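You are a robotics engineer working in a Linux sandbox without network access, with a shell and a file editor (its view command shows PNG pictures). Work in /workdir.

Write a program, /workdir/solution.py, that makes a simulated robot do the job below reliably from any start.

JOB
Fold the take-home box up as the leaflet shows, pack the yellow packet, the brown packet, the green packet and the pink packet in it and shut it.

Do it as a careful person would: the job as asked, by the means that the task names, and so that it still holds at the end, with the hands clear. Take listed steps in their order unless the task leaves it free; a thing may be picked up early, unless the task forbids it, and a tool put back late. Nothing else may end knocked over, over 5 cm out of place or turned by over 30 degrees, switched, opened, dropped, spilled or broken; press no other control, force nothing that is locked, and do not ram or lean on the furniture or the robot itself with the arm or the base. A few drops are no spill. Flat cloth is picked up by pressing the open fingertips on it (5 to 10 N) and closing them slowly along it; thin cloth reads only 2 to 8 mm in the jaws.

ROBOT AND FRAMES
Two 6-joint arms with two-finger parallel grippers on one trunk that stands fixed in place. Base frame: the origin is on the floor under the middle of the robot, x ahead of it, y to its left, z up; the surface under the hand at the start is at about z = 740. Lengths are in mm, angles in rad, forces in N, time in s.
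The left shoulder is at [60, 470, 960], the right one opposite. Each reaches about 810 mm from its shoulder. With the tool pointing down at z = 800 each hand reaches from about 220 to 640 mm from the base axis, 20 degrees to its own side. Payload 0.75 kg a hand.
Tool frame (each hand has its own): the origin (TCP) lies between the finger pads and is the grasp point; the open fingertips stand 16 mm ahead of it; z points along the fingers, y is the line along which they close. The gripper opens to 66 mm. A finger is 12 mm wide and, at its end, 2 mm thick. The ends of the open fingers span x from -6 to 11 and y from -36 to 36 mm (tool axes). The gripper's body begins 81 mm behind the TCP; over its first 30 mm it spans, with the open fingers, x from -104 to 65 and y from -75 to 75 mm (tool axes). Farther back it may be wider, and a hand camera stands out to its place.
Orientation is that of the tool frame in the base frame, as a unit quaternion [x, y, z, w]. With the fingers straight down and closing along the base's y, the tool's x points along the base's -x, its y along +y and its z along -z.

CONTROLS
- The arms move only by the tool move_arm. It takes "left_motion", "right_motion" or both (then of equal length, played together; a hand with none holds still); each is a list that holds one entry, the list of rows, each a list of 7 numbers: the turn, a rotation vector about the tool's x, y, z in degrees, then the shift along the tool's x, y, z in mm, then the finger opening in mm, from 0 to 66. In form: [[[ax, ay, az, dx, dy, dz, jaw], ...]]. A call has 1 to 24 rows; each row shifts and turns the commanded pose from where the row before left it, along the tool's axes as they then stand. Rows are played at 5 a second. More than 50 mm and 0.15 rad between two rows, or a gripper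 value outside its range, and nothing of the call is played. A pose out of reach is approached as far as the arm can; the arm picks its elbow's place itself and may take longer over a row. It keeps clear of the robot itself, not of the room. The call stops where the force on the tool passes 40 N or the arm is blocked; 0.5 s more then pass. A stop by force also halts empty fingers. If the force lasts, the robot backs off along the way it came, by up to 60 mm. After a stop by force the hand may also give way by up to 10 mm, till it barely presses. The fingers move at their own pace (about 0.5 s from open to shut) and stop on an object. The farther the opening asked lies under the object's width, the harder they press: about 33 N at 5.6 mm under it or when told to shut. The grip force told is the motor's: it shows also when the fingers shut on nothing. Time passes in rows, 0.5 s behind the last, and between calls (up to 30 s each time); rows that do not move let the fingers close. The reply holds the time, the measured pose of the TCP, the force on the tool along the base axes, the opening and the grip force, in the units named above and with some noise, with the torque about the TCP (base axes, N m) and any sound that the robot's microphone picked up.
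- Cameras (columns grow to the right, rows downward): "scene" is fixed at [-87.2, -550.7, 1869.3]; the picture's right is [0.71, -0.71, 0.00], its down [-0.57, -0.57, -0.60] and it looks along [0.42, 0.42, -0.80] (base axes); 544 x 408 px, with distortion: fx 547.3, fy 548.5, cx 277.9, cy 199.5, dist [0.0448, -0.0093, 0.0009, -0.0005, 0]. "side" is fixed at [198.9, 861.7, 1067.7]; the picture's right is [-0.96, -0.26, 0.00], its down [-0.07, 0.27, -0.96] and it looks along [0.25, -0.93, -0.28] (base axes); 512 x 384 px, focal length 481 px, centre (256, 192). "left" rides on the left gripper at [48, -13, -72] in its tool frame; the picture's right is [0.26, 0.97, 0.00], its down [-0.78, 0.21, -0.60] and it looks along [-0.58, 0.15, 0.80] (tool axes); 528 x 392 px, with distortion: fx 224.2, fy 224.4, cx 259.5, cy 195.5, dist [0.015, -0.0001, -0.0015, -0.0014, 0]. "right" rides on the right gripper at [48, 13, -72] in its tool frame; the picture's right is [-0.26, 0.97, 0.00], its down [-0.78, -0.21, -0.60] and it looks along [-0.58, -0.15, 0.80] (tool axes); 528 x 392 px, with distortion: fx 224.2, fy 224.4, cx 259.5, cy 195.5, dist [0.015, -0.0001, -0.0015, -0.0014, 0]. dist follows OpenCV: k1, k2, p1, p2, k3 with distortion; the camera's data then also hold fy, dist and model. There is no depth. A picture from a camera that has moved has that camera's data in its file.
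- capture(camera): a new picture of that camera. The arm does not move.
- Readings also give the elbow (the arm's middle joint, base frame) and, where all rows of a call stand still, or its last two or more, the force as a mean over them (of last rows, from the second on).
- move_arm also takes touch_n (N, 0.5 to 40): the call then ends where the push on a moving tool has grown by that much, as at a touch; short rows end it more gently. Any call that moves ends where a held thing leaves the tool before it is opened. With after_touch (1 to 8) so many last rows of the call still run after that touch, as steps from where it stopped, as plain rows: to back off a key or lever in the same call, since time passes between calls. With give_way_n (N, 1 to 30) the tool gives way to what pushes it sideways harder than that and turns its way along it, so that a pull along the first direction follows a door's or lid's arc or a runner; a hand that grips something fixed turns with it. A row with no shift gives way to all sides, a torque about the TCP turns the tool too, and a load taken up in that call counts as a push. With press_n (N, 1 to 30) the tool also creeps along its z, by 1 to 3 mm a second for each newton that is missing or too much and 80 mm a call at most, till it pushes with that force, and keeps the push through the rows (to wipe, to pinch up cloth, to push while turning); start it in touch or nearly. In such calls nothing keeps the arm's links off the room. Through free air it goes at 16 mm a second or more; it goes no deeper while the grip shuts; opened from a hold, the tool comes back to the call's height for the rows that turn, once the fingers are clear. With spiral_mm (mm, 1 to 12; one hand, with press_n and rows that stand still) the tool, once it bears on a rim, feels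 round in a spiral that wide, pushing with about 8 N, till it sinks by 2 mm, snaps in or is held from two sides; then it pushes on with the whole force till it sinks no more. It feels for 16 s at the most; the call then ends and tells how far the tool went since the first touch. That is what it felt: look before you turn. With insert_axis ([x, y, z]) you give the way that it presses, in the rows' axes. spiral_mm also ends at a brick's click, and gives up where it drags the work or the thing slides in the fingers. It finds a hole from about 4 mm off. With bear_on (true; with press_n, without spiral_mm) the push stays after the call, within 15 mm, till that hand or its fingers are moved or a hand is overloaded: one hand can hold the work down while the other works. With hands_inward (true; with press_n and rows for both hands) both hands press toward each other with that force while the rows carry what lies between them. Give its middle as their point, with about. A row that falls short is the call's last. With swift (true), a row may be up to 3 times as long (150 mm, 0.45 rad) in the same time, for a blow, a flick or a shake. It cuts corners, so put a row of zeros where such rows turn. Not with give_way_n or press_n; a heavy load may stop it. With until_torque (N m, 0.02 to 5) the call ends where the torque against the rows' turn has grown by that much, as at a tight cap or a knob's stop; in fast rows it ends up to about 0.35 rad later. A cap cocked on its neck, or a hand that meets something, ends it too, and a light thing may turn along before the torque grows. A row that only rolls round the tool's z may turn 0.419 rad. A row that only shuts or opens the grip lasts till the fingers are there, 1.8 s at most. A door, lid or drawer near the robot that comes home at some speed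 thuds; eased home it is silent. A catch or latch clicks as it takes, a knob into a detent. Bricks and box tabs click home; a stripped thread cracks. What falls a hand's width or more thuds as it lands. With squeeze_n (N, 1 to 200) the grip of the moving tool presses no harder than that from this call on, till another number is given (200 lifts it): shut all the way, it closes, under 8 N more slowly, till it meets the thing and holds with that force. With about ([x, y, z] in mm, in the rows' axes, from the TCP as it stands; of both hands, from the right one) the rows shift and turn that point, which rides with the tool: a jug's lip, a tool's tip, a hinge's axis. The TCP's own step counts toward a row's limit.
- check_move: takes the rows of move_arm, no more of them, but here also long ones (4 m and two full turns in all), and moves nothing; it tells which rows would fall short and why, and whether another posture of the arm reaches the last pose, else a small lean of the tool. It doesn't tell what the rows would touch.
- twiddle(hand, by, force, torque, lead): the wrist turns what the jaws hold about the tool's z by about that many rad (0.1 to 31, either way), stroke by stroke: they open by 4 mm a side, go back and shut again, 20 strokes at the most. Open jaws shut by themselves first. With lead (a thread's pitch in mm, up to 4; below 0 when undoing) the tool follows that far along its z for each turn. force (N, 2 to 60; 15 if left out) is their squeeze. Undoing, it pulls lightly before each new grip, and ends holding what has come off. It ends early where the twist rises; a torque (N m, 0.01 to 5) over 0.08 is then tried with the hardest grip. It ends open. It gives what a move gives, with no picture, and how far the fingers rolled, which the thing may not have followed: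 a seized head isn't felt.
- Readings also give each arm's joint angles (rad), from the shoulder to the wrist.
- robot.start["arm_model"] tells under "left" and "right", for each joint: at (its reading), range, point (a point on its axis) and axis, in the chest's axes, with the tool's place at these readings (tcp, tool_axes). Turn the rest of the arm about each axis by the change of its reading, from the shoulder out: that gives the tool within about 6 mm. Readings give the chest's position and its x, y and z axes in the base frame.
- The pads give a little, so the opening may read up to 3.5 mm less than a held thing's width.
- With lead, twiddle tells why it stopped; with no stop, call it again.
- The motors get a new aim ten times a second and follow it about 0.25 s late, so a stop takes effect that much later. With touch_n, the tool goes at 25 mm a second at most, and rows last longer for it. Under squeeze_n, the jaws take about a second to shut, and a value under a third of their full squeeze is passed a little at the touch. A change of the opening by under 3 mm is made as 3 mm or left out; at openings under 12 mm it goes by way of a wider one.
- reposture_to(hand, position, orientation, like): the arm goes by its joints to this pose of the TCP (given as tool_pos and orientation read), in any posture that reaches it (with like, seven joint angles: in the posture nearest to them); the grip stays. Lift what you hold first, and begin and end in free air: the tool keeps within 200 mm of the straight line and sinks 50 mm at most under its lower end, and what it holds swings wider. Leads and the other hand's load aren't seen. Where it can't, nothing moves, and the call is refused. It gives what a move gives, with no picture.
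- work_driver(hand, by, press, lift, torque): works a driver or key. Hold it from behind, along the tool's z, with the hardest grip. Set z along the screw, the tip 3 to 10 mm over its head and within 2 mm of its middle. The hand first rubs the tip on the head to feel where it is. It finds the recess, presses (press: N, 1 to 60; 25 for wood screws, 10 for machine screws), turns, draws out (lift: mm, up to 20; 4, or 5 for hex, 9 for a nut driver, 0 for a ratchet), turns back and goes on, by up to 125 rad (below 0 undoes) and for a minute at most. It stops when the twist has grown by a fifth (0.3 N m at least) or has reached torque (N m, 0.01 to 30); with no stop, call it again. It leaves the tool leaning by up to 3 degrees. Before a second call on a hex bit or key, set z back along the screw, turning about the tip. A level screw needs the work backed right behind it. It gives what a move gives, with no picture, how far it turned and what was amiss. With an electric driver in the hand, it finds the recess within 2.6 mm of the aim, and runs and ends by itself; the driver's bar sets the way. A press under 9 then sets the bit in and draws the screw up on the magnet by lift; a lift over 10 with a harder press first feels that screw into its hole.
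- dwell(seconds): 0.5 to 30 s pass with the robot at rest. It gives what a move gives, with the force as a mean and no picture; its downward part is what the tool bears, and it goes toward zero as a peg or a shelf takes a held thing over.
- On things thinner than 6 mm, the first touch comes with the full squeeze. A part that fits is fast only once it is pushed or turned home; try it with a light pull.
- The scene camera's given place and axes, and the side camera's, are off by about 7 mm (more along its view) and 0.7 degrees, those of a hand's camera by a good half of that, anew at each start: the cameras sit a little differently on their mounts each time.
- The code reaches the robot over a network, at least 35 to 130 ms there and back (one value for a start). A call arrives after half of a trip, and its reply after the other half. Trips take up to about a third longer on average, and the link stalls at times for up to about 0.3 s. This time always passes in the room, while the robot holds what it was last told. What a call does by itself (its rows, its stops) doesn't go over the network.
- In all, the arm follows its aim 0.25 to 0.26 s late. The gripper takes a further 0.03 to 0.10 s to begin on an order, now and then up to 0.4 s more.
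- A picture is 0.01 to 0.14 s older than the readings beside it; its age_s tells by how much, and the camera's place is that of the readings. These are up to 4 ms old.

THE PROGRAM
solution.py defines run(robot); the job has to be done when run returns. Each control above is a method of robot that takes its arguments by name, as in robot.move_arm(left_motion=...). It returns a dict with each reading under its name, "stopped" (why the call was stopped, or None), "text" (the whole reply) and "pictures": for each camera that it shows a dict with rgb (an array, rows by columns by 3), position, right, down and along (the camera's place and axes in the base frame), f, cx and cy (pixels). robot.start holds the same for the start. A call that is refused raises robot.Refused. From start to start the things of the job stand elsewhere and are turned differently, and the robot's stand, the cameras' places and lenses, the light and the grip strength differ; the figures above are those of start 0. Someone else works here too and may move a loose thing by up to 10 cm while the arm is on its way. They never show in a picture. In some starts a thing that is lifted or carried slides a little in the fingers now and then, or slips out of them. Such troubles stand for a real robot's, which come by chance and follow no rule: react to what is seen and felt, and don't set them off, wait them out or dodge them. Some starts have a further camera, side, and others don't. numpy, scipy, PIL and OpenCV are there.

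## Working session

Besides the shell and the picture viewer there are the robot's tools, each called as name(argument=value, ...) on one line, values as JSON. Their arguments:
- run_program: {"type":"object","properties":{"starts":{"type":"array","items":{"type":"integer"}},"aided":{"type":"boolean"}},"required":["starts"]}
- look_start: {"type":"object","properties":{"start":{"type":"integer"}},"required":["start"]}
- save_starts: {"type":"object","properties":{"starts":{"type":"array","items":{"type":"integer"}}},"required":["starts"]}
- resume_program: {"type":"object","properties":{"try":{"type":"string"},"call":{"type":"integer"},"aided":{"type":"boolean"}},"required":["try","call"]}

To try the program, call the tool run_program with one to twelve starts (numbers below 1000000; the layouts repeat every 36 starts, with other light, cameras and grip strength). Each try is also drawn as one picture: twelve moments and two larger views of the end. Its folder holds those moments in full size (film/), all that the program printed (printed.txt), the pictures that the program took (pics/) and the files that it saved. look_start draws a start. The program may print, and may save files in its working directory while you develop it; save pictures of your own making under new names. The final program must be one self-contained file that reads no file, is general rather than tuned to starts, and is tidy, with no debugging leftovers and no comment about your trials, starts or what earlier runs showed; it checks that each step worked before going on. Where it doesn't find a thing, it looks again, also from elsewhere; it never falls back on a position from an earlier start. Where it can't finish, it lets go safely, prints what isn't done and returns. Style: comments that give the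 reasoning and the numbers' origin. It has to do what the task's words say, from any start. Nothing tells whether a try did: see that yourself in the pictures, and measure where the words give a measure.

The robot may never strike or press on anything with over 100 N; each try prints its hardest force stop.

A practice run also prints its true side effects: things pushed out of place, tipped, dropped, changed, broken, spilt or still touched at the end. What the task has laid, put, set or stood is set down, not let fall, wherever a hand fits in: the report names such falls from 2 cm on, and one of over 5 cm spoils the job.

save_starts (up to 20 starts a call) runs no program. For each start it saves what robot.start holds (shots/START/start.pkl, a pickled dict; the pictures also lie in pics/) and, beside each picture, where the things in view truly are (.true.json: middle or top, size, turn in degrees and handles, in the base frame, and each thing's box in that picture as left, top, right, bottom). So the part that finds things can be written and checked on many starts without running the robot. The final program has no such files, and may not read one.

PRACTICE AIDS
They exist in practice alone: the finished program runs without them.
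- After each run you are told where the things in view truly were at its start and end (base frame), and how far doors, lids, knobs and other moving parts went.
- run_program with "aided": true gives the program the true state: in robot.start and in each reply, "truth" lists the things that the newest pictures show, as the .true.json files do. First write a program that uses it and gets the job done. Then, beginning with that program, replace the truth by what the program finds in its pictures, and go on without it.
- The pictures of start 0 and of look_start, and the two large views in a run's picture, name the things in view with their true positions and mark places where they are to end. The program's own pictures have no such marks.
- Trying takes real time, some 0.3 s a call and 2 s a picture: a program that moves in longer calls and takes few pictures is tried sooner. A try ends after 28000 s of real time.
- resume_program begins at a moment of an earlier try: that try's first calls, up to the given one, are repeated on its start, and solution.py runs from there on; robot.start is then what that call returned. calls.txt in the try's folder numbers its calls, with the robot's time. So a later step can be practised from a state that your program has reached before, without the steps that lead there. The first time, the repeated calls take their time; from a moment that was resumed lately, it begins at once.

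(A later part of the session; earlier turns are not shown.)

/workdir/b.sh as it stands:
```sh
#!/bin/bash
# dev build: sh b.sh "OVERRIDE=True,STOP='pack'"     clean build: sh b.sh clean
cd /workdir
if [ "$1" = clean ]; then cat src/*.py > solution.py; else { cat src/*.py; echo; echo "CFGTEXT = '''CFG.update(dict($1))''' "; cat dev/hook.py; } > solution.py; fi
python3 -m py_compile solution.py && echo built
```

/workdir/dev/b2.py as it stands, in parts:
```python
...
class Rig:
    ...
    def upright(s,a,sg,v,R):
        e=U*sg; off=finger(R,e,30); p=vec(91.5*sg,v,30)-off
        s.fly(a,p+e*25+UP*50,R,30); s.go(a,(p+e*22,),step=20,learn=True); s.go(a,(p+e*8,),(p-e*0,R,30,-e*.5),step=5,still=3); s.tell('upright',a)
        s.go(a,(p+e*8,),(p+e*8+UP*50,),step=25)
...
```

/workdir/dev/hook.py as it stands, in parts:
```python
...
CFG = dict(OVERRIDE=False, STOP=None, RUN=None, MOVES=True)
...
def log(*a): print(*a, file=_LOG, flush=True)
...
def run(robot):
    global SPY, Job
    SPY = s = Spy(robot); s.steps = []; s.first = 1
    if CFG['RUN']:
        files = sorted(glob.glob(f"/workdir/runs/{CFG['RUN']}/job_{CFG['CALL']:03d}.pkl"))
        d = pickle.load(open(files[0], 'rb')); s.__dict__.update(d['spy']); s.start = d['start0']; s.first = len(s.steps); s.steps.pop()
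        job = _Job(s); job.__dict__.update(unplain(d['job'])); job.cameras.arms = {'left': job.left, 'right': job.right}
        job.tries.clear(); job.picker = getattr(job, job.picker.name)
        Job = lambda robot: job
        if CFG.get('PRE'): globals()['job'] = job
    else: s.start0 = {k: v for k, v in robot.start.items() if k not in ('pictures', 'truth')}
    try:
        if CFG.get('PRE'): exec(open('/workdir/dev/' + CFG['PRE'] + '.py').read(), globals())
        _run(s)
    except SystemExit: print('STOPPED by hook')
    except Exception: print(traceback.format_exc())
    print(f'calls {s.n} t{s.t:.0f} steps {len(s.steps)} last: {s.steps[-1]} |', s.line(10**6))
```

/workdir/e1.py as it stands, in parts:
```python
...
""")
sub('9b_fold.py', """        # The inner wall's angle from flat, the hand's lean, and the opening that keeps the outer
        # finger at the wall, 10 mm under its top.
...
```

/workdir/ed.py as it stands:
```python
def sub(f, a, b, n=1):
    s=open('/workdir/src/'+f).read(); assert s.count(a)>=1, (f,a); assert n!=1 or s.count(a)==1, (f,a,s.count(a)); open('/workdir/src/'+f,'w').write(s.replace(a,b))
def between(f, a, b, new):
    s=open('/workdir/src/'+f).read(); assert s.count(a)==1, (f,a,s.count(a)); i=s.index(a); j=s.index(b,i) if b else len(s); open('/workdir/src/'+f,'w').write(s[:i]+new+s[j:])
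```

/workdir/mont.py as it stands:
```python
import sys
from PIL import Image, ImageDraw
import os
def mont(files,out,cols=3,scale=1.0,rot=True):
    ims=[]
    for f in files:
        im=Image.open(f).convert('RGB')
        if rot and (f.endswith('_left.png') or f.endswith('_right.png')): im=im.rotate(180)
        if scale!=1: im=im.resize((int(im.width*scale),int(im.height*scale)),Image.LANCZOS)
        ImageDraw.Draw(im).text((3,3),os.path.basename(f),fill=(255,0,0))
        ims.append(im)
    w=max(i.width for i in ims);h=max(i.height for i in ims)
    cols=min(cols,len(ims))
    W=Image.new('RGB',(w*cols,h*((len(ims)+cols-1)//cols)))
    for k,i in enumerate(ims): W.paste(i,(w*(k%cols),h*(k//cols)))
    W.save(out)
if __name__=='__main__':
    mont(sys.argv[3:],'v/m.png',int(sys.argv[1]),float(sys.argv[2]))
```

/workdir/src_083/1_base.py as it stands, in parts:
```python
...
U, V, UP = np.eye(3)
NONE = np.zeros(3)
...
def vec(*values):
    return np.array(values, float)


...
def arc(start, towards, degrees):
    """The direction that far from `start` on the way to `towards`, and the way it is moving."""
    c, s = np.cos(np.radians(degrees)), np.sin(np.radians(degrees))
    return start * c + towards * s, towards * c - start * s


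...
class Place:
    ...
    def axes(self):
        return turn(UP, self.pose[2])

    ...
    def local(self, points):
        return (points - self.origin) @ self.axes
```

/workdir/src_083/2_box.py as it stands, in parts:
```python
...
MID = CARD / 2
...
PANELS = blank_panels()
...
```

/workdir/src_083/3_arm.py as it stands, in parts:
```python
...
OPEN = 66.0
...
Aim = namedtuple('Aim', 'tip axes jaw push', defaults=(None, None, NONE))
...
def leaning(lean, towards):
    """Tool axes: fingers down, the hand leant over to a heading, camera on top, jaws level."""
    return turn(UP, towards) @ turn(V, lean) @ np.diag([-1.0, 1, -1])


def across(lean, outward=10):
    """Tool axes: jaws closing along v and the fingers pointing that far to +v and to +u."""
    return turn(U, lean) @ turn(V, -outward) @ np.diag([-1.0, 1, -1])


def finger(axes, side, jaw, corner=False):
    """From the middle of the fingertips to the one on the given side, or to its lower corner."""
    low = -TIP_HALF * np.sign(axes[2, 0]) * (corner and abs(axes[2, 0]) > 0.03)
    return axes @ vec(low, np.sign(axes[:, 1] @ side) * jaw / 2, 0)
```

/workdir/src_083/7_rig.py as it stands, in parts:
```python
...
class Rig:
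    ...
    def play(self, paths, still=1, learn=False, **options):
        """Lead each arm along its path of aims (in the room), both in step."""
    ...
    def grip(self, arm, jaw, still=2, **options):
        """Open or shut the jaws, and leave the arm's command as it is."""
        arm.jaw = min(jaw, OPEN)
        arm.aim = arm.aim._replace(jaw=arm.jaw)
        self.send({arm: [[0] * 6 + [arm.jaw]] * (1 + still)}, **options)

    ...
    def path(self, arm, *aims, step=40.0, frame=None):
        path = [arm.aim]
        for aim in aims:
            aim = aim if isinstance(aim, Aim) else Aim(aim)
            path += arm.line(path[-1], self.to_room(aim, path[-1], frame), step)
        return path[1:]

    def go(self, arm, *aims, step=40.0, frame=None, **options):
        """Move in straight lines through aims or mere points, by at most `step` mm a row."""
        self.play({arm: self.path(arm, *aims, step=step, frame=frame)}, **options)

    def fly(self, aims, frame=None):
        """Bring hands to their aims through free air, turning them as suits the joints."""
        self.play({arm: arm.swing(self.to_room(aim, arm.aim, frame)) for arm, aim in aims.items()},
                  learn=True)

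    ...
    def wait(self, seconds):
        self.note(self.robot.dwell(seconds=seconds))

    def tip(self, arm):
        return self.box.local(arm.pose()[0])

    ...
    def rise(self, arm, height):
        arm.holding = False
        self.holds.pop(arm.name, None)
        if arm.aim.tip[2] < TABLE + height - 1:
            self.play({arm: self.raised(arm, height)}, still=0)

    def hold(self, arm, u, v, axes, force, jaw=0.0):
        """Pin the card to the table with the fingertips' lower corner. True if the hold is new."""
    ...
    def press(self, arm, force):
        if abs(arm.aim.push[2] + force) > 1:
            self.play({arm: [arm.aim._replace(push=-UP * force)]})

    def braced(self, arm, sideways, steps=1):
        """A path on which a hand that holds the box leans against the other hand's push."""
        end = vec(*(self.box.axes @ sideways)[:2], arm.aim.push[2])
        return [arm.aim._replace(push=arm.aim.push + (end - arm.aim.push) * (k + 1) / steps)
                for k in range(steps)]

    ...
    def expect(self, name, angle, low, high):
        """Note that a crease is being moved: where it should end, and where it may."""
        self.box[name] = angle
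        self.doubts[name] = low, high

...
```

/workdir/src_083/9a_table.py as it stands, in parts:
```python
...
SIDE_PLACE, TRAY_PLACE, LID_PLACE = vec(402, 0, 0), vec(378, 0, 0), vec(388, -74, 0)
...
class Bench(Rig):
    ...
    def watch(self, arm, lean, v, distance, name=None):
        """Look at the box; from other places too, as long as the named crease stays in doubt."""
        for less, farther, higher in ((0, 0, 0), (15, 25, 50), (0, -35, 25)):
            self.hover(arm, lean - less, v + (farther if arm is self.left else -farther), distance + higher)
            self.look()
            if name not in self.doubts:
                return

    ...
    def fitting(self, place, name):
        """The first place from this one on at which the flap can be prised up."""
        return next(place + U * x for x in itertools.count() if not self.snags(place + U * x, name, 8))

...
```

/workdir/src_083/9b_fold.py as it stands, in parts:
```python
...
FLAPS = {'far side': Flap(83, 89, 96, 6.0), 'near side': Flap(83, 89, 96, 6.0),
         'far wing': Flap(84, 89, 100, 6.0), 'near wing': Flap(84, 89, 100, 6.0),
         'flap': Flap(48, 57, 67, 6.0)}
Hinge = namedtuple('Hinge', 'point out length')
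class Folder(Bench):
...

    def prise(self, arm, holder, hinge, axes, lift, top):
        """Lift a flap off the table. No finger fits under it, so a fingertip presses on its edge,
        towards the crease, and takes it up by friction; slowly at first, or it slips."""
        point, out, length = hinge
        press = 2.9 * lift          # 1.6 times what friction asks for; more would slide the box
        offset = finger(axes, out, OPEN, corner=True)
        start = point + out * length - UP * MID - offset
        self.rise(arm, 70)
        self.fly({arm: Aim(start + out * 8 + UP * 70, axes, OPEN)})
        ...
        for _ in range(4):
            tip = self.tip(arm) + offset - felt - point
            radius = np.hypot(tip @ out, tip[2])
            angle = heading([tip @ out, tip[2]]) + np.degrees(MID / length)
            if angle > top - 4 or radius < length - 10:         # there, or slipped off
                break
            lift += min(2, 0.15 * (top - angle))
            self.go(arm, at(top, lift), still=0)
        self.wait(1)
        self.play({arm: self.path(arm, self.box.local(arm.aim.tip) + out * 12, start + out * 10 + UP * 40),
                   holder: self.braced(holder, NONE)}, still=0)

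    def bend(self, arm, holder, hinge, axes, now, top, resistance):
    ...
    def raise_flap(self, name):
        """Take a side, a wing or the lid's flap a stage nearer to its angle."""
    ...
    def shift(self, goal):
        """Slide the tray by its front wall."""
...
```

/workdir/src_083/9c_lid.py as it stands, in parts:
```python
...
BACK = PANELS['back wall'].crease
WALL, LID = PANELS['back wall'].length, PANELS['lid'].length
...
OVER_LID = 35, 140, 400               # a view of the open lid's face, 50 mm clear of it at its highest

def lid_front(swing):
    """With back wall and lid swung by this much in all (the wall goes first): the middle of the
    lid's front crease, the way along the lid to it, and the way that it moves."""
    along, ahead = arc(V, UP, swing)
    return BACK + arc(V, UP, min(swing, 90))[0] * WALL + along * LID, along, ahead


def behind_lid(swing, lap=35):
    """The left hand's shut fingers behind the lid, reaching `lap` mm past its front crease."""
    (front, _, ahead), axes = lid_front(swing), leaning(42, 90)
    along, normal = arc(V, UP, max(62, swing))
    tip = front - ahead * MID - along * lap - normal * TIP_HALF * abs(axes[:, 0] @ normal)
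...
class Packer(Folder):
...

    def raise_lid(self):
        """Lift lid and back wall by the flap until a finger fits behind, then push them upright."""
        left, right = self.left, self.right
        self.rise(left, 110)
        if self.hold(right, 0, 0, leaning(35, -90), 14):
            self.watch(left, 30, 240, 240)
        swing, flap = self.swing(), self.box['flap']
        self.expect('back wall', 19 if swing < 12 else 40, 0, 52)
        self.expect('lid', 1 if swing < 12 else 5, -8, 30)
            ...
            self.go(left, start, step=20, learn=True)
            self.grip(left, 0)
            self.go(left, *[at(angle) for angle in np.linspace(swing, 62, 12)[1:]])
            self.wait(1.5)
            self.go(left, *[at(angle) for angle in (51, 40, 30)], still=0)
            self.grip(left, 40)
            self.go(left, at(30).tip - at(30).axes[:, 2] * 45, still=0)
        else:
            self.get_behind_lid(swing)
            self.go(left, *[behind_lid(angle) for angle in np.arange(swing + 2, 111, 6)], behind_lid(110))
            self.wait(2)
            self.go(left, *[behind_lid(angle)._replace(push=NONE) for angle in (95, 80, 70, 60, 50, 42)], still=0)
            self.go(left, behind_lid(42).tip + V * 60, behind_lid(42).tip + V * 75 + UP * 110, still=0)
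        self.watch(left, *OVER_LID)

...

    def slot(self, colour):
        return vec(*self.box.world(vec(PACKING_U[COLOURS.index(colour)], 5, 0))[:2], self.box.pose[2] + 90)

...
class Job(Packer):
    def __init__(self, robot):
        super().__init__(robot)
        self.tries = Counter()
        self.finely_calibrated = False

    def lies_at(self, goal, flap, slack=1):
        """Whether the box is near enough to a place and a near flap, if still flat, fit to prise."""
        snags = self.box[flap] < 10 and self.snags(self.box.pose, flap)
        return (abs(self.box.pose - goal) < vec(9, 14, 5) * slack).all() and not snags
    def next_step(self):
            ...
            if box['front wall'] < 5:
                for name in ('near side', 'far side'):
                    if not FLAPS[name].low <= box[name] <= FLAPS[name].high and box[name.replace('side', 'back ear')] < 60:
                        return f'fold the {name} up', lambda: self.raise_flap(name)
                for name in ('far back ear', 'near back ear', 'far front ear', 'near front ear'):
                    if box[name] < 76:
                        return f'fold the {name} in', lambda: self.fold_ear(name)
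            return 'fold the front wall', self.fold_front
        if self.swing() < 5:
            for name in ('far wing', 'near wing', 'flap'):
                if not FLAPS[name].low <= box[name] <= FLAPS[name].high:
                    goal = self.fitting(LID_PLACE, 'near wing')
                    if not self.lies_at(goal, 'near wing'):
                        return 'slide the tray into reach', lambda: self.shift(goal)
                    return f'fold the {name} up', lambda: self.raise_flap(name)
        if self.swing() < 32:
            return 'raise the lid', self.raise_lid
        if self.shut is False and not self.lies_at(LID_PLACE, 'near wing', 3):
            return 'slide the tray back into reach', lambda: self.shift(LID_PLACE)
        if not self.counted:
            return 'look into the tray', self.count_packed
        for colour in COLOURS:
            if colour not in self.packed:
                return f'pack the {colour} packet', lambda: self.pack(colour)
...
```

View /workdir/start0/pics/000_side.png

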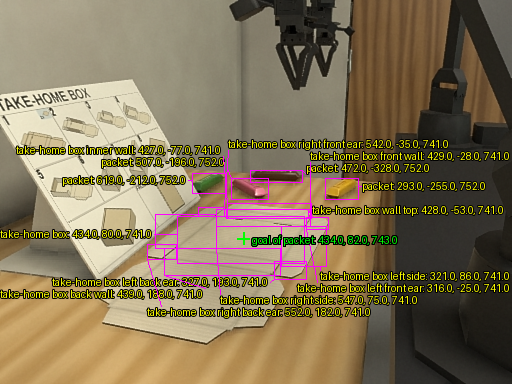

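View /workdir/start0/pics/000_scene.png

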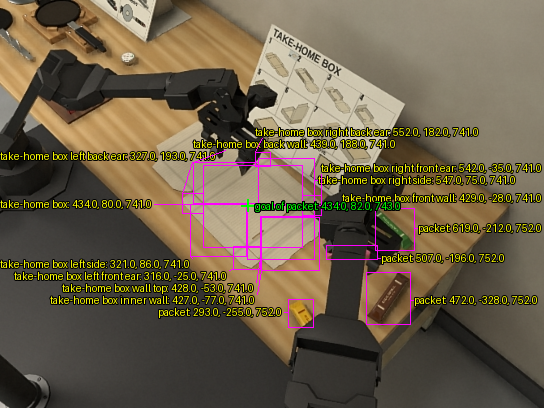

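```bash
cd /workdir && ls runs | head -30; grep -l -i leaflet dev/e*.py | head; ls runs/00*/pics | head -60
```

```text
003_start0
004_start18
004_start20
004_start3
005_start0
006_start20
007_start20
008_start20
009_start20
010_start20
011_start20
012_start20
013_start20
014_start20
015_start20
016_start20
017_start20
018_start20
019_start20
020_start20
021_start20
022_start20
023_start20
024_start20
025_start20
026_start20
027_start20
028_start20
029_start20
030_start20
runs/003_start0/pics:
000_left.json
000_left.png
000_right.json
000_right.png
000_scene.json
000_scene.png
000_side.json
000_side.png
005_left.json
005_left.png
008_left.json
008_left.png
010_left.json
010_left.png
012_left.json
012_left.png
014_left.json
014_left.png
015_side.json
015_side.png

runs/004_start18/pics:
000_left.json
000_left.png
000_right.json
000_right.png
000_scene.json
000_scene.png
000_side.json
000_side.png
003_left.json
003_left.png
006_left.json
006_left.png
010_left.json
010_left.png
013_left.json
013_left.png
017_left.json
017_left.png
020_left.json
020_left.png
025_left.json
025_left.png
027_left.json
027_left.png
032_left.json
032_left.png
034_left.json
034_left.png
039_left.json
039_left.png
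042_left.json
042_left.png
047_left.json
047_left.png
049_left.json
049_left.png
054_left.json
```

```bash
cd /workdir && python3 mont.py 3 1 runs/003_start0/pics/005_left.png runs/003_start0/pics/008_left.png runs/003_start0/pics/010_left.png runs/003_start0/pics/012_left.png runs/003_start0/pics/014_left.png runs/003_start0/pics/015_side.png
```

```text
(no output)
```

View /workdir/v/m.png

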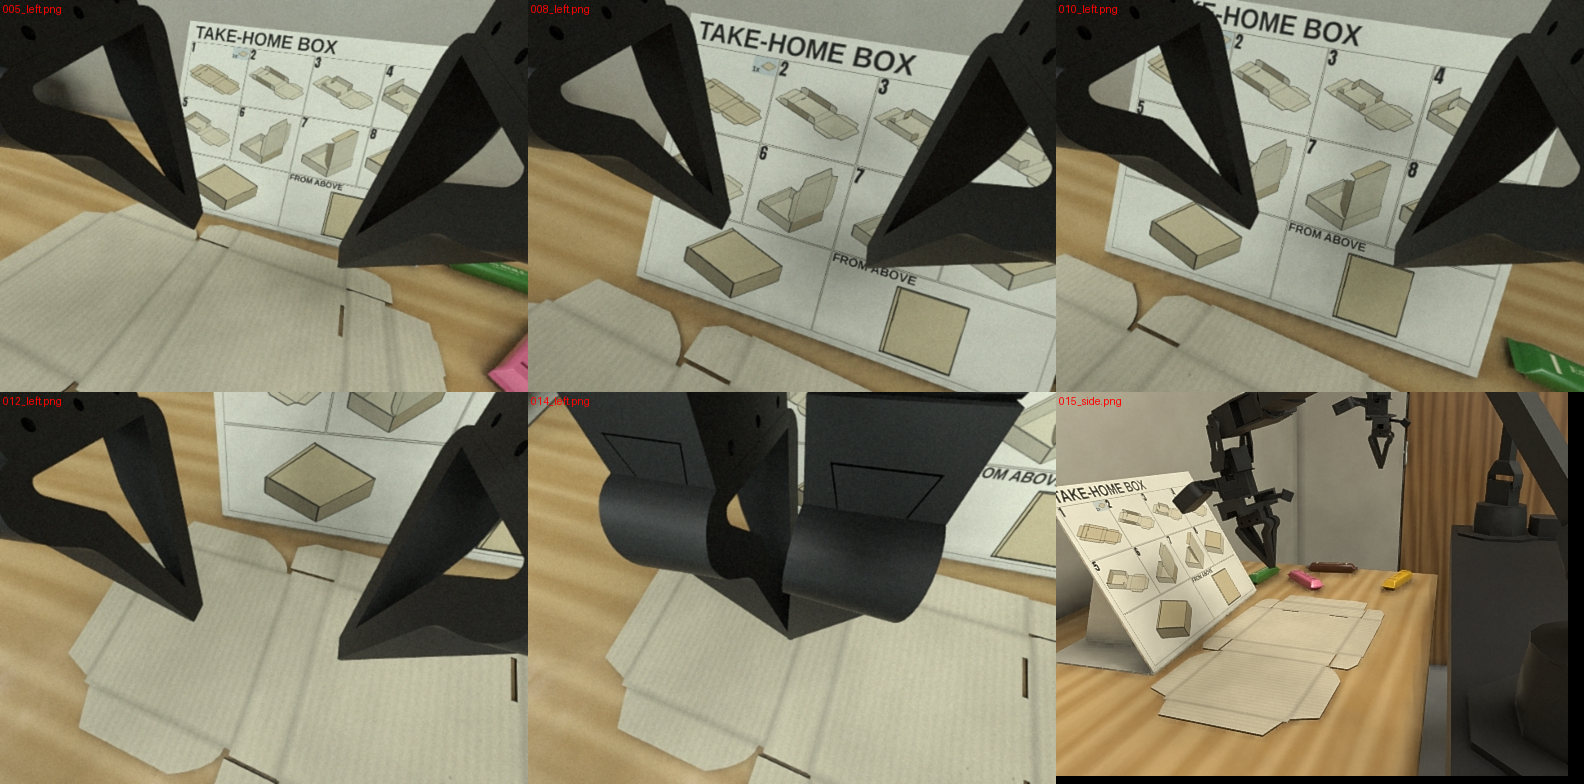

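```bash
cd /workdir && cat ed.py && cat > e.py <<'EOF'
from ed import sub, between
sub('9c_lid.py', '''def lid_front(swing):
    """With back wall and lid swung by this much in all (the wall goes first): the middle of the
    lid's front crease, the way along the lid to it, and the way that it moves."""
    along, ahead = arc(V, UP, swing)
    return BACK + arc(V, UP, min(swing, 90))[0] * WALL + along * LID, along, ahead


def behind_lid(swing, lap=35):
    """The left hand's shut fingers behind the lid, reaching `lap` mm past its front crease."""
    (front, _, ahead), axes = lid_front(swing), leaning(42, 90)
''', '''def lid_front(swing, length=LID):
    """With back wall and lid swung by this much in all (the wall goes first): the middle of the
    lid's front, the way along the lid to it, and the way that it moves."""
    along, ahead = arc(V, UP, swing)
    return BACK + arc(V, UP, min(swing, 90))[0] * WALL + along * length, along, ahead


def behind_lid(swing, lap=35, length=LID):
    """The left hand's shut fingers behind the lid, reaching `lap` mm past its front."""
    (front, _, ahead), axes = lid_front(swing, length), leaning(42, 90)
''')
between('9c_lid.py', '    def raise_lid(self):', '    def slot(self, colour):', '''    def hold_tray(self):
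        self.rise(self.left, 110)
        if self.hold(self.right, 0, 0, leaning(35, -90), 14):
            self.watch(self.left, 30, 240, 240)

    def raise_lid(self):
        """Lift lid and back wall by the flap until a finger fits behind, then push them upright."""
        left, right = self.left, self.right
        self.hold_tray()
        swing, flap = self.swing(), self.box['flap']
        length = LID + PANELS['flap'].length * (flap < 20)      # a flat flap is part of the lid
        low = swing < 8
        self.expect('back wall', 19 if low else 40, 0, 52)
        self.expect('lid', 1 if low else 5, -8, 30)
        if flap >= 20:
            self.expect('flap', flap, 30, 100)
        if low and flap < 20:
            self.press(right, 20)
            self.prise(left, right, Hinge(BACK, V, WALL + length), across(-12, 15), 3, 34)
        elif low:
            def at(angle):
                along, ahead = arc(V, UP, angle)
                lean = min(angle + flap - 88, 8)    # more would be out of the wrist's reach
                return Aim(BACK + along * (WALL + LID) + arc(V, UP, 90 + lean)[0] * 20, across(lean),
                           push=ahead * 1.3 * (angle > swing))

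            start = at(swing)
            self.fly({left: start._replace(tip=start.tip - start.axes[:, 2] * 60, jaw=44)})
            self.go(left, start, step=20, learn=True)
            self.grip(left, 0)
            self.go(left, *[at(angle) for angle in np.linspace(swing, 62, 12)[1:]])
            self.wait(1.5)
            self.go(left, *[at(angle) for angle in (51, 40, 30)], still=0)
            self.grip(left, 40)
            self.go(left, at(30).tip - at(30).axes[:, 2] * 45, still=0)
        else:
            def at(angle):
                return behind_lid(angle, length=length)

            self.get_behind_lid(at(swing))
            self.go(left, *[at(angle) for angle in np.arange(swing + 2, 111, 6)], at(110))
            self.wait(2)
            self.go(left, *[at(angle)._replace(push=NONE) for angle in (95, 80, 70, 60, 50, 42)], still=0)
            self.go(left, at(42).tip + V * 60, at(42).tip + V * 75 + UP * 110, still=0)
        self.watch(left, *OVER_LID)

    def get_behind_lid(self, aim):
        high = max(aim.tip[2] + 70, self.tip(self.left)[2] - 40)
        self.fly({self.left: Aim(vec(0, aim.tip[1] + 75, high), aim.axes, 0)})
        self.go(self.left, aim.tip + V * 55 + UP * 5, aim.tip + V * 10 - UP * 6, step=30, learn=True)

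    def lay_lid_back(self):
        """Press the lid down on the table again, which is what wings and flap are creased against."""
        def at(angle, force):
            front, _, ahead = lid_front(angle, LID - 30)
            return Aim(front + ahead * MID, across(0), 0, -ahead * force)

        self.hold_tray()
        swing = self.swing()
        self.expect('back wall', 9, 0, 45)
        self.expect('lid', 0, -10, 12)
        self.fly({self.left: at(swing + 8, 0)._replace(tip=at(swing + 8, 0).tip + UP * 40)})
        self.go(self.left, *[at(angle, 1) for angle in np.linspace(swing + 8, 0, 10)], at(0, 15))
        self.wait(3)
        self.go(self.left, at(10, 0), at(20, 0), still=0)
        self.watch(self.left, 30, 240, 240)

''')
sub('9c_lid.py', 'self.get_behind_lid(swing)\n        # Towards', 'self.get_behind_lid(behind_lid(swing))\n        # Towards')
sub('9c_lid.py', '''        if self.swing() < 5:
            for name in ('far wing', 'near wing', 'flap'):
                if not FLAPS[name].low <= box[name] <= FLAPS[name].high:
                    goal = self.fitting(LID_PLACE, 'near wing')
                    if not self.lies_at(goal, 'near wing'):
                        return 'slide the tray into reach', lambda: self.shift(goal)
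                    return f'fold the {name} up', lambda: self.raise_flap(name)
''', '''        self.stood_up |= self.swing() >= 32
        unfolded = [name for name in ('far wing', 'near wing', 'flap')
                    if not FLAPS[name].low <= box[name] <= FLAPS[name].high]
        self.lid_folded |= not unfolded
        if not self.lid_folded:
            goal = self.fitting(LID_PLACE, 'near wing')
            if not self.lies_at(goal, 'near wing'):
                return 'slide the tray into reach', lambda: self.shift(goal)
            if not self.stood_up:
                return 'stand the back wall up', self.raise_lid
            if self.swing() > 20:
                return 'lay the lid back', self.lay_lid_back
            return f'fold the {unfolded[0]} up', lambda: self.raise_flap(unfolded[0])
''')
sub('9c_lid.py', '''        self.finely_calibrated = False

    def lies_at''', '''        self.finely_calibrated = False
        self.stood_up = False       # whether the back wall has been folded upright (leaflet, 6)
        self.lid_folded = False     # and the lid's wings and flap in (leaflet, 7)

    def lies_at''')
EOF
python3 e.py && python3 chk.py; sh b.sh "RUN='083_start134',CALL=313,MAX=3,STOP='far wing'"
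```

```text
def sub(f, a, b, n=1):
    s=open('/workdir/src/'+f).read(); assert s.count(a)>=1, (f,a); assert n!=1 or s.count(a)==1, (f,a,s.count(a)); open('/workdir/src/'+f,'w').write(s.replace(a,b))
def between(f, a, b, new):
    s=open('/workdir/src/'+f).read(); assert s.count(a)==1, (f,a,s.count(a)); i=s.index(a); j=s.index(b,i) if b else len(s); open('/workdir/src/'+f,'w').write(s[:i]+new+s[j:])
unknown set()
unused {'run'}
unused attrs set()
unknown self. set()
lines 2388 longer than 120: 5
built
```

resume_program(try="083_start134", call=313, aided=true)

```text
start 134: the program ran to its end; ended at 644 s after 47 calls; force stops 0; side effects: take home box is still touched; picture: runs/085_start134/film.png
truly, at the start (base frame, mm): take-home box middle [354.0, 75.0, 741.0], turned 5.0 degrees; packet middle [329.0, -146.0, 754.0], turned -90.0 degrees; take-home box inside top [353.0, 77.0, 743.0], turned 5.0 degrees; packet middle [383.0, -187.0, 752.0], turned -91.0 degrees; packet middle [438.0, -243.0, 752.0], turned 90.0 degrees; packet middle [558.0, -193.0, 752.0], turned -85.0 degrees; take-home box front wall middle [364.0, -33.0, 741.0], turned to -0.0 degrees (shut 90.0, open 0.0); take-home box left side middle [241.0, 65.0, 741.0], turned to 0.0 degrees (shut 90.0, open 0.0); take-home box back wall middle [344.0, 183.0, 741.0], turned to -0.0 degrees (shut 90.0, open 0.0); take-home box right side middle [466.0, 85.0, 741.0], turned to 0.0 degrees (shut 90.0, open 0.0); take-home box wall top middle [366.0, -58.0, 741.0], turned to -0.0 degrees (shut 90.0, open 0.0); take-home box left front ear middle [251.0, -45.0, 741.0], turned to -0.0 degrees (shut 90.0, open 0.0); take-home box left back ear middle [231.0, 172.0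, 741.0], turned to 0.0 degrees (shut 90.0, open 0.0); take-home box inner wall middle [368.0, -82.0, 741.0], turned to -0.0 degrees (shut 90.0, open 0.0); take-home box right front ear middle [476.0, -24.0, 741.0], turned to -0.0 degrees (shut 90.0, open 0.0); take-home box right back ear middle [456.0, 193.0, 741.0], turned to 0.0 degrees (shut 90.0, open 0.0)
truly, at the end (base frame, mm): take-home box middle [387.0, -77.0, 741.0], turned 0.0 degrees; packet middle [284.0, -208.0, 752.0], turned -46.0 degrees; take-home box inside top [387.0, -75.0, 743.0], turned 0.0 degrees; packet middle [429.0, -224.0, 752.0], turned -165.0 degrees; packet middle [432.0, -292.0, 752.0], turned -180.0 degrees; packet middle [558.0, -193.0, 752.0], turned -85.0 degrees; take-home box inner wall middle [387.0, -157.0, 764.0], turned to 97.7 degrees (shut 90.0, open 0.0); take-home box front wall middle [387.0, -164.0, 763.0], turned to 89.4 degrees (shut 90.0, open 0.0); take-home box wall top middle [387.0, -161.0, 785.0], turned to 81.2 degrees (shut 90.0, open 0.0); take-home box left side middle [296.0, -77.0, 763.0], turned to 90.0 degrees (shut 90.0, open 0.0); take-home box right side middle [479.0, -77.0, 763.0], turned to 90.0 degrees (shut 90.0, open 0.0); take-home box left front ear middle [323.0, -160.0, 763.0], turned to 89.5 degrees (shut 90.0, open 0.0); take-home box right front ear middle [451.0, -161.0, 763.0], turned to 89.5 degrees (shut 90.0, open 0.0); take-home box left back ear middle [320.0, 8.0, 763.0], turned to 85.4 degrees (shut 90.0, open 0.0); take-home box right back ear middle [454.0, 8.0, 763.0], turned to 84.3 degrees (shut 90.0, open 0.0); take-home box back wall middle [387.0, 31.0, 741.0], turned to 0.1 degrees (shut 90.0, open 0.0)
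truly, parts that move: take-home box front wall turns from 90 (shut) to 0 (open) degrees: -0 at the start, -0.1 to 90.7 on the way, 89.4 at the end; take-home box left side turns from 90 (shut) to 0 (open) degrees: 0 at the start, 0 to 159.3 on the way, 90 at the end; take-home box back wall turns from 90 (shut) to 0 (open) degrees: -0 at the start, -1.2 to 0.5 on the way, 0.1 at the end; take-home box right side turns from 90 (shut) to 0 (open) degrees: 0 at the start, 0 to 160.9 on the way, 90 at the end; take-home box wall top turns from 90 (shut) to 0 (open) degrees: -0 at the start, -0 to 98.1 on the way, 81.2 at the end; take-home box left front ear turns from 90 (shut) to 0 (open) degrees: -0 at the start, -73.7 to 149.9 on the way, 89.5 at the end; take-home box left back ear turns from 90 (shut) to 0 (open) degrees: 0 at the start, -73.7 to 150.5 on the way, 85.4 at the end; take-home box inner wall turns from 90 (shut) to 0 (open) degrees: -0 at the start, -0 to 109.3 on the way, 97.7 at the end
too many
STOPPED by hook
calls 360 t644 steps 23 last: stand the back wall up | T[387 -77 1] ns=90 nfe=90 nbe=85 fs=90 ffe=90 fbe=84 fw=89 wt=81 iw=98 l=6 fl=1
```

```bash
cd /workdir && python3 lg.py 085_start134 | grep -v PACKET | cut -c1-220
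```

```text
STEP call 313 t556 stand the back wall up 
  LOOK 319 q=0.65 [388.2 -74.1 0.7] err[1.2 -0.1 0.1] ns=90 nfe=90 nbe=83 fs=90 ffe=90 fbe=82(84) fw=90 wt=84(81) iw=95(98)
  LOOK 332 q=0.68 [388.1 -77.2 0.4] err[1.1 -1.2 0.1] bw=5(0)
STEP call 332 t587 stand the back wall up 
  LOOK 346 q=0.68 [387.9 -78.1 0.1] err[0.9 -1.1 0.1] 
STEP call 346 t616 stand the back wall up 
  LOOK 360 q=0.68 [387.8 -78.3 0.0] err[0.8 -1.3 0.0] 
STEP call 360 t644 stand the back wall up 
>> too many
>> STOPPED by hook
>> calls 360 t644 steps 23 last: stand the back wall up | T[387 -77 1] ns=90 nfe=90 nbe=85 fs=90 ffe=90 fbe=84 fw=89 wt=81 iw=98 l=6 fl=1
```

```bash
cd /workdir && python3 lg.py 085_start134 313 360 | grep -v PACKET | cut -c1-220
```

```text
STEP call 313 t556 stand the back wall up 
314 t558 hold:1124 R[0 5 97]d[0 1 1]F[-3 -2 1]w0 T[387 -74 1] ns=90 nfe=90 nbe=86 fs=90 ffe=90 fbe=84 fw=89 wt=81 iw=98 
315 t560 hold:1125 R[1 7 18]d[1 3 0]F[-3 -3 2]w0   
316 t561 hold:1126 R[-1 5 4]d[-1 0 -2]F[2 3 16]w0   
317 t564 hover:1390 L[0 292 134]d[0 -2 0]F[-3 1 0]w64   
  LOOK 319 q=0.65 [388.2 -74.1 0.7] err[1.2 -0.1 0.1] ns=90 nfe=90 nbe=83 fs=90 ffe=90 fbe=82(84) fw=90 wt=84(81) iw=95(98)
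320 t565 press:1133 R[-1 6 5]d[-1 1 -1]F[3 4 22]w0   
321 t569 prise:1717 L[5 301 81]d[1 -3 3]F[1 0 2]w64   
322 t571 prise:1718 L[6 303 20]d[1 -1 2]F[0 0 2]w64   
323 t572 prise:1719 L[2 305 9]d[-3 1 0]F[-4 5 14]w64   
324 t574 prise:1729 L[3 295 9]d[-2 -1 0]F[-7 12 8]w65   
325 t575 prise:1730 L[4 294 9]d[-1 -2 0]F[-5 18 8]w66 R[-1 5 4]d[-1 0 -1]F[1 -3 18]w0 T[387 -75 0]  
326 t579 prise:1735 L[4 256 133]d[-1 -7 1]F[-1 3 -2]w64 T[387 -76 0] bw=11 l=24 fl=2 
327 t580 prise:1744    
328 t582 prise:1745 L[5 305 49]d[0 -1 1]F[0 -1 1]w64 R[-1 4 4]d[-1 -1 -1]F[3 1 24]w0  l=5 
329 t583 hover:1388 L[5 306 75]d[0 0 0]F[1 0 -3]w64   
330 t587 hover:1390    
  LOOK 332 q=0.68 [388.1 -77.2 0.4] err[1.1 -1.2 0.1] bw=5(0)
STEP call 332 t587 stand the back wall up 
333 t593 press:1133 R[-1 6 4]d[-1 -2 -1]F[0 1 19]w0   
334 t594 press:1133    
335 t598 prise:1717 L[3 302 78]d[-1 -2 0]F[0 0 2]w64 T[387 -76 1]  
336 t600 prise:1718 L[4 301 19]d[0 -3 1]F[1 -1 2]w64   
337 t601 prise:1719 L[1 302 8]d[-4 -2 0]F[-3 3 20]w64   
338 t602 prise:1729 L[3 293 9]d[-2 -3 0]F[-3 8 3]w65 R[-1 6 4]d[-1 -2 -2]F[0 2 24]w0   
339 t604 prise:1730 L[5 291 9]d[0 -5 1]F[-3 16 3]w66 R[-2 6 4]d[-2 -2 -2]F[-1 -7 21]w0 T[387 -77 0]  
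340 t608 prise:1735 L[1 252 132]d[-4 -11 0]F[0 1 -4]w64  bw=14 l=24 
341 t609 prise:1744    
342 t611 prise:1745 L[2 303 49]d[-3 -3 0]F[1 -2 2]w64 R[-1 5 4]d[-1 -3 -2]F[2 -1 26]w0  l=6 
343 t612 hover:1388 L[2 305 75]d[-3 -1 0]F[0 1 -4]w64   
344 t616 hover:1390    
  LOOK 346 q=0.68 [387.9 -78.1 0.1] err[0.9 -1.1 0.1] 
STEP call 346 t616 stand the back wall up 
347 t621 press:1133 R[-1 6 4]d[-1 -2 -2]F[-1 0 20]w0   
348 t622 press:1133    
349 t626 prise:1717 L[4 302 78]d[-1 -2 0]F[1 -1 2]w64   
350 t628 prise:1718 L[2 302 20]d[-3 -2 2]F[1 -1 2]w64   
351 t629 prise:1719 L[-1 303 8]d[-5 -1 0]F[-4 3 17]w64  l=4 
352 t631 prise:1729 L[2 291 9]d[-3 -5 1]F[-5 8 5]w65   
353 t632 prise:1730 L[3 290 9]d[-2 -6 1]F[-5 18 8]w66 R[-1 6 4]d[-1 -3 -2]F[1 -8 26]w0   
354 t636 prise:1735 L[-1 252 131]d[-6 -11 0]F[1 1 -4]w64  l=24 
355 t637 prise:1744    
356 t639 prise:1745 L[4 305 49]d[-1 -1 0]F[1 0 2]w64 R[-2 6 4]d[-2 -3 -2]F[0 0 21]w0  l=6 
357 t640 hover:1388 L[5 305 73]d[0 -1 -2]F[-1 0 -3]w64   
358 t644 hover:1390    
  LOOK 360 q=0.68 [387.8 -78.3 0.0] err[0.8 -1.3 0.0] 
STEP call 360 t644 stand the back wall up 
>> too many
>> STOPPED by hook
>> calls 360 t644 steps 23 last: stand the back wall up | T[387 -77 1] ns=90 nfe=90 nbe=85 fs=90 ffe=90 fbe=84 fw=89 wt=81 iw=98 l=6 fl=1
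```

```bash
cd /workdir && sed -n 150,303p src/4_see.py
```

```text
        found += worth @ edge_offsets(view, edges, reach)[1]
        expected += worth.sum()
    return found, expected


def align(box, views, spread, view_spread, reaches, chosen=None):
    """Move the box, its creases and the views until the edges fit (damped Gauss-Newton, with the
    search along the normals repeated over shrinking reaches). The spreads say how far each may
    be off. Returns the information matrix of the pictures alone."""
    spread = np.r_[spread, np.tile(np.repeat(view_spread, 3), len(views))]
    prior, moved = np.diag(1 / spread ** 2), np.zeros(len(spread))
    for reach in reaches:
        turns, shifts = box.frames()
        hinges = np.einsum('pij,pj->pi', turns, HINGE)[1:]
        pivots = (np.einsum('pij,pj->pi', turns, CREASE) + shifts)[1:]
        slopes, offsets, weights = [], [], []
        for k, view in enumerate(views):
            edges = visible_edges(box, view, chosen)
            offset, belief = edge_offsets(view, edges, reach)
            slope, g = np.zeros((len(offset), len(spread))), edges.slope
            slope[:, :2] = g[:, :2]
            slope[:, 2] = np.radians(np.cross(edges.points - box.origin, g)[:, 2])
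            lever = np.cross(edges.points[:, None] - pivots, g[:, None])
            slope[:, 3:STATE] = np.radians(dots(lever, hinges)) * CARRIES[1:, edges.panel].T
            slope[:, STATE + 6 * k:][:, :6] = -np.c_[g, np.cross(edges.points - view.position, g)]
            slopes.append(slope)
            offsets.append(offset)
            weights.append(belief ** 2 * edge_worth(edges))
        slope, offset, weight = map(np.concatenate, (slopes, offsets, weights))
        step = np.zeros(len(spread))
        for noise in np.maximum(reach * vec(0.6, 0.4, 0.3, 0.25), 0.7):
            # Neighbouring marks share their errors, so that about four count as one.
            trust = 0.25 * weight / noise ** 2 / (1 + ((offset - slope @ step) / noise) ** 2) ** 2
            information = slope.T @ (trust[:, None] * slope)
            step = np.linalg.solve(information + prior, slope.T @ (trust * offset) - prior @ moved)
        moved += step
        box.pose += step[:3]
        box.angles[1:] += step[3:STATE]
        for view, change in zip(views, step[STATE:].reshape(-1, 6)):
            view.move(change[:3], change[3:])
    return information


def outline_contrast(view, inner, outer):
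    """A coarse measure of fit: the table beside the card is warmer than it, by about 0.37."""
    a, b = view.pixels(inner), view.pixels(outer)
    warm = cv2.GaussianBlur(view.tone[..., WARM], (0, 0), 1.0)
    step = np.clip(sample(warm, b) - sample(warm, a), -0.2, 0.33) - 0.08
    return (step * sample(view.clear, a) * sample(view.clear, b)).sum(-1)


def outline_pairs(box, view, gap):
    """Points that far inside and outside the edges that the view would show against the table."""
    everything = copy.copy(view)
    everything.clear = np.ones_like(view.clear)
    edges = visible_edges(box, everything)
    sight = units(edges.points - view.position)
    outward = units(edges.slope - sight * dots(edges.slope, sight)[:, None]) * gap
    beyond = edges.points + outward
    beyond = view.position + (beyond - view.position) * ((TABLE - 9 - view.position[2]) / (beyond - view.position)[:, 2:])
    free = ~hidden(beyond, view.position, *box.frames())
    return (edges.points - outward)[free][::3], (edges.points + outward)[free][::3]


def search_place(box, view, reach, yaw_reach):
    """Try the box all over a part of the table; leave it at the best place and tell the score."""
    inner, outer = (box.local(points) for points in outline_pairs(box, view, 8.0))
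    grid = np.array([(x, y, 0) for x in np.arange(-reach, reach + 1, 9.0)
                     for y in np.arange(-reach, reach + 1, 9.0)])[:, None]
    best = -np.inf, box.pose
    for yaw in box.pose[2] + np.arange(-yaw_reach, yaw_reach + 1, 3.0):
        place = Place(*box.pose[:2], yaw)
        scores = outline_contrast(view, place.world(inner) + grid, place.world(outer) + grid)
        if scores.max() > best[0]:
            best = scores.max(), place.pose + grid[scores.argmax(), 0]
    box.pose = best[1]
    return best[0]


def search_turn(box, view, reach):
    """Turn a view whose bearing is up to `reach` degrees off, till it sees the box in its place."""
    inner, outer = (points - view.position for points in outline_pairs(box, view, 6.0))
    steps = np.arange(-reach, reach + 0.1, 1.0)
    spins = np.radians([(a, b, c) for a in steps for b in steps for c in steps[::3]]) @ view.axes.T
    turns = Rotation.from_rotvec(spins).as_matrix()
    scores = outline_contrast(view, inner @ turns + view.position, outer @ turns + view.position)
    view.move(NONE, spins[scores.argmax()])


def card_tone(box, view):
    """The tone of the flat blank where it is well lit, or None if too little of it shows."""
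    pixels = view.pixels(box.world([(u, v, CARD) for u in range(-75, 76, 15) for v in range(-160, 290, 15)]))
    tones = sample(view.tone, pixels)[sample(view.clear, pixels) > 0.99]
    if len(tones) < 30:
        return None
    return np.median(tones[tones[:, LIGHT] >= np.median(tones[:, LIGHT])], axis=0)


# Creases whose angles are searched together, as the one's panel hides in the other's error.
PAIRS = [('front wall', 'inner wall'), ('back wall', 'lid')]


def moving_with(name):
    """The panels that tell a crease's angle. Ears are left out: they are searched on their own."""
    return CARRIES[NAMES.index(name)] & np.array([n == name or not n.endswith('ear') for n in NAMES])


def scan(box, views, ranges):
    """Try creases at all angles of their ranges, and leave them as the views bear out best."""
    own, guess = moving_with(next(iter(ranges))), box.angles.copy()
    step = 2.5 * len(ranges)            # mm at the panel's far edge

    def score(angles):
        for name, angle in zip(ranges, angles):
            box[name] = angle
        if 'inner wall' in ranges:      # the narrow wall top can't be told apart; it goes along
            box['wall top'] = box['inner wall']
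        found, expected = support(box, views, own, 0.6 * step)
        return found - 0.35 * expected - 0.01 * norm(box.angles - guess)

    def choices(name):
        parts = np.array(NAMES)[moving_with(name)]
        lever = sum(PANELS[n].length for n in parts if n == name or not n.endswith('wing'))
        lever *= 2 if name == 'inner wall' else 1
        return np.arange(ranges[name][0], ranges[name][1] + 1, np.degrees(step / lever))

    score(max(itertools.product(*map(choices, ranges)), key=score))


def track(box, views, doubts):
    """Fit the box's place and angles to calibrated views; `doubts` names the creases that have
    been moved, each with the range it may be in. Returns how well the views bear the fit out,
    and the doubts that they leave."""
    guess = box.angles.copy()
    firm = (guess == 0) | np.isin(NAMES, list(LOCKED)) & box.locked     # never bent, or held fast
    spread = np.r_[12, 12, 3, np.where(firm[1:], 1e-6, 3)]
    certain = ~CARRIES[[NAMES.index(name) for name in doubts]].any(0)
    align(box, views, spread, VIEW_SPREAD, (12, 8, 5, 3), certain)
    aligned = box.angles.copy()
    groups = [pair for pair in PAIRS if set(pair) <= set(doubts)]
    groups += [(name,) for name in NAMES if name in doubts and not any(name in g for g in groups)]
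    for group in groups:
        scan(box, views, {name: doubts[name] for name in group})
    spread[3:][(box.angles != aligned)[1:]] = 5
    align(box, views, spread, VIEW_SPREAD, (4, 3, 2, 2))
    box.angles[1:] = np.where(spread[3:] < 1, guess[1:], box.angles[1:])
    left = {}
    for group in groups:
        found, expected = support(box, views, moving_with(group[0]))
        if found < max(5, 0.45 * expected):
            left.update({name: doubts[name] for name in group})
            box.angles = np.where(moving_with(group[0]), guess, box.angles)
    found, expected = support(box, views)
    return found / max(expected, 60), left
```

```bash
cd /workdir && cat > e.py <<'EOF'
from ed import sub, between
sub('9b_fold.py', 'def prise(self, arm, holder, hinge, axes, lift, top):', 'def prise(self, arm, holder, hinge, axes, lift, top, leave=True):')
sub('9b_fold.py', '''        self.wait(1)
        self.play({arm: self.path(arm, self.box.local(arm.aim.tip) + out * 12, start + out * 10 + UP * 40),
                   holder: self.braced(holder, NONE)}, still=0)
''', '''        if leave:
            self.wait(1)
            self.play({arm: self.path(arm, self.box.local(arm.aim.tip) + out * 12, start + out * 10 + UP * 40),
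                       holder: self.braced(holder, NONE)}, still=0)
''')
EOF
python3 e.py; cat > dev/p2.py <<'EOF'
def exp(self):
    left, right = self.left, self.right
    self.hold_tray()
    self.press(right, 20)
    L = LID + 35
    self.prise(left, right, Hinge(BACK, V, WALL + L), across(-12, 15), 3, 12, False)
    def at(angle, lap, lean, jaw=OPEN, force=1.3):
        along, ahead = arc(V, UP, angle)
        edge = BACK + along * (WALL + L)
        axes = across(lean, 15)
        face = arc(V, UP, max(angle, 86 + lean))[0]
        return Aim(edge - ahead * MID - face * lap - finger(axes, V, jaw), axes, jaw, ahead * force)
    self.play({left: self.path(left, at(14, 0, -22), at(17, 5, -32), at(20, 15, -42)), right: self.braced(right, NONE, 3)})
    self.go(left, at(25, 25, -42), at(30, 35, -42))
    for a in range(40, 111, 10):
        self.go(left, at(a, np.interp(a, [30, 60], [35, CFG['LAP']]), min(-42 + max(0, a - 50) * .8, 5)))
    self.wait(3)
    self.go(left, *[at(a, 35, min(-42 + max(0, a - 50) * .8, 5), force=0) for a in (100, 90, 80, 70, 60, 50, 42)])
    self.go(left, self.box.local(left.aim.tip) - left.aim.axes[:, 2] * 70)
    self.expect('back wall', 40, 0, 52); self.expect('lid', 5, -8, 40)
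    self.watch(left, *OVER_LID)
    log('STEP x', SPY.n)
    self.lay_lid_back()
    log('STEP y', SPY.n)
    self.stood_up = True
exp(job)
EOF
sh b.sh "RUN='083_start134',CALL=313,MAX=3,STOP='raise the lid',PRE='p2',LAP=70"
sed -i "s/job.tries.clear(); job.picker/job.tries.clear(); job.picker/" dev/hook.py
```

```text
built
```

resume_program(try="083_start134", call=313, aided=true)

```text
start 134: the program ran to its end; ended at 769 s after 121 calls; force stops 0; side effects: take home box lid is still touched; picture: runs/086_start134/film.png
truly, at the start (base frame, mm): take-home box middle [354.0, 75.0, 741.0], turned 5.0 degrees; packet middle [329.0, -146.0, 754.0], turned -90.0 degrees; take-home box inside top [353.0, 77.0, 743.0], turned 5.0 degrees; packet middle [383.0, -187.0, 752.0], turned -91.0 degrees; packet middle [438.0, -243.0, 752.0], turned 90.0 degrees; packet middle [558.0, -193.0, 752.0], turned -85.0 degrees; take-home box front wall middle [364.0, -33.0, 741.0], turned to -0.0 degrees (shut 90.0, open 0.0); take-home box left side middle [241.0, 65.0, 741.0], turned to 0.0 degrees (shut 90.0, open 0.0); take-home box back wall middle [344.0, 183.0, 741.0], turned to -0.0 degrees (shut 90.0, open 0.0); take-home box right side middle [466.0, 85.0, 741.0], turned to 0.0 degrees (shut 90.0, open 0.0); take-home box wall top middle [366.0, -58.0, 741.0], turned to -0.0 degrees (shut 90.0, open 0.0); take-home box left front ear middle [251.0, -45.0, 741.0], turned to -0.0 degrees (shut 90.0, open 0.0); take-home box left back ear middle [231.0, 172.0, 741.0], turned to 0.0 degrees (shut 90.0, open 0.0); take-home box inner wall middle [368.0, -82.0, 741.0], turned to -0.0 degrees (shut 90.0, open 0.0); take-home box right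 front ear middle [476.0, -24.0, 741.0], turned to -0.0 degrees (shut 90.0, open 0.0); take-home box right back ear middle [456.0, 193.0, 741.0], turned to 0.0 degrees (shut 90.0, open 0.0)
truly, at the end (base frame, mm): take-home box middle [387.0, -78.0, 742.0], turned 1.0 degrees; packet middle [284.0, -208.0, 752.0], turned -46.0 degrees; take-home box inside top [387.0, -77.0, 743.0], turned 1.0 degrees; packet middle [429.0, -224.0, 752.0], turned -165.0 degrees; packet middle [432.0, -292.0, 752.0], turned -180.0 degrees; packet middle [558.0, -193.0, 752.0], turned -85.0 degrees; take-home box lid middle [385.0, 133.0, 741.0], turned to 0.1 degrees (shut 90.0, open 0.0); take-home box back wall middle [386.0, 30.0, 741.0], turned to -0.1 degrees (shut 90.0, open 0.0); take-home box left lid wing middle [299.0, 135.0, 758.0], turned to 93.7 degrees (shut 90.0, open 0.0); take-home box right lid wing middle [472.0, 137.0, 758.0], turned to 90.1 degrees (shut 90.0, open 0.0); take-home box lid flap middle [384.0, 225.0, 755.0], turned to 51.5 degrees (shut 90.0, open 0.0); take-home box left back ear middle [319.0, 6.0, 763.0], turned to 85.3 degrees (shut 90.0, open 0.0); take-home box right back ear middle [453.0, 8.0, 763.0], turned to 84.3 degrees (shut 90.0, open 0.0); take-home box left side middle [296.0, -80.0, 763.0], turned to 89.9 degrees (shut 90.0, open 0.0); take-home box right side middle [479.0, -77.0, 763.0], turned to 89.9 degrees (shut 90.0, open 0.0); take-home box inner wall middle [388.0, -158.0, 764.0], turned to 97.6 degrees (shut 90.0, open 0.0)
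truly, parts that move: take-home box front wall turns from 90 (shut) to 0 (open) degrees: -0 at the start, -0 to 89.4 on the way, 89.4 at the end; take-home box left side turns from 90 (shut) to 0 (open) degrees: 0 at the start, 0 to 90 on the way, 89.9 at the end; take-home box back wall turns from 90 (shut) to 0 (open) degrees: -0 at the start, -0.2 to 3.9 on the way, -0.1 at the end; take-home box right side turns from 90 (shut) to 0 (open) degrees: 0 at the start, 0 to 90 on the way, 89.9 at the end; take-home box wall top turns from 90 (shut) to 0 (open) degrees: -0 at the start, -0 to 81.2 on the way, 81.2 at the end; take-home box left front ear turns from 90 (shut) to 0 (open) degrees: -0 at the start, -0 to -0 on the way, -0 at the end; take-home box left back ear turns from 90 (shut) to 0 (open) degrees: 0 at the start, 0 to 85.5 on the way, 85.3 at the end; take-home box inner wall turns from 90 (shut) to 0 (open) degrees: -0 at the start, -0 to 97.7 on the way, 97.6 at the end
STOPPED by hook
calls 434 t769 steps 26 last: raise the lid | T[387 -78 1] ns=90 nfe=90 nbe=85 fs=90 ffe=90 fbe=84 fw=89 wt=81 iw=98 nwg=94 fwg=90 fl=52
```

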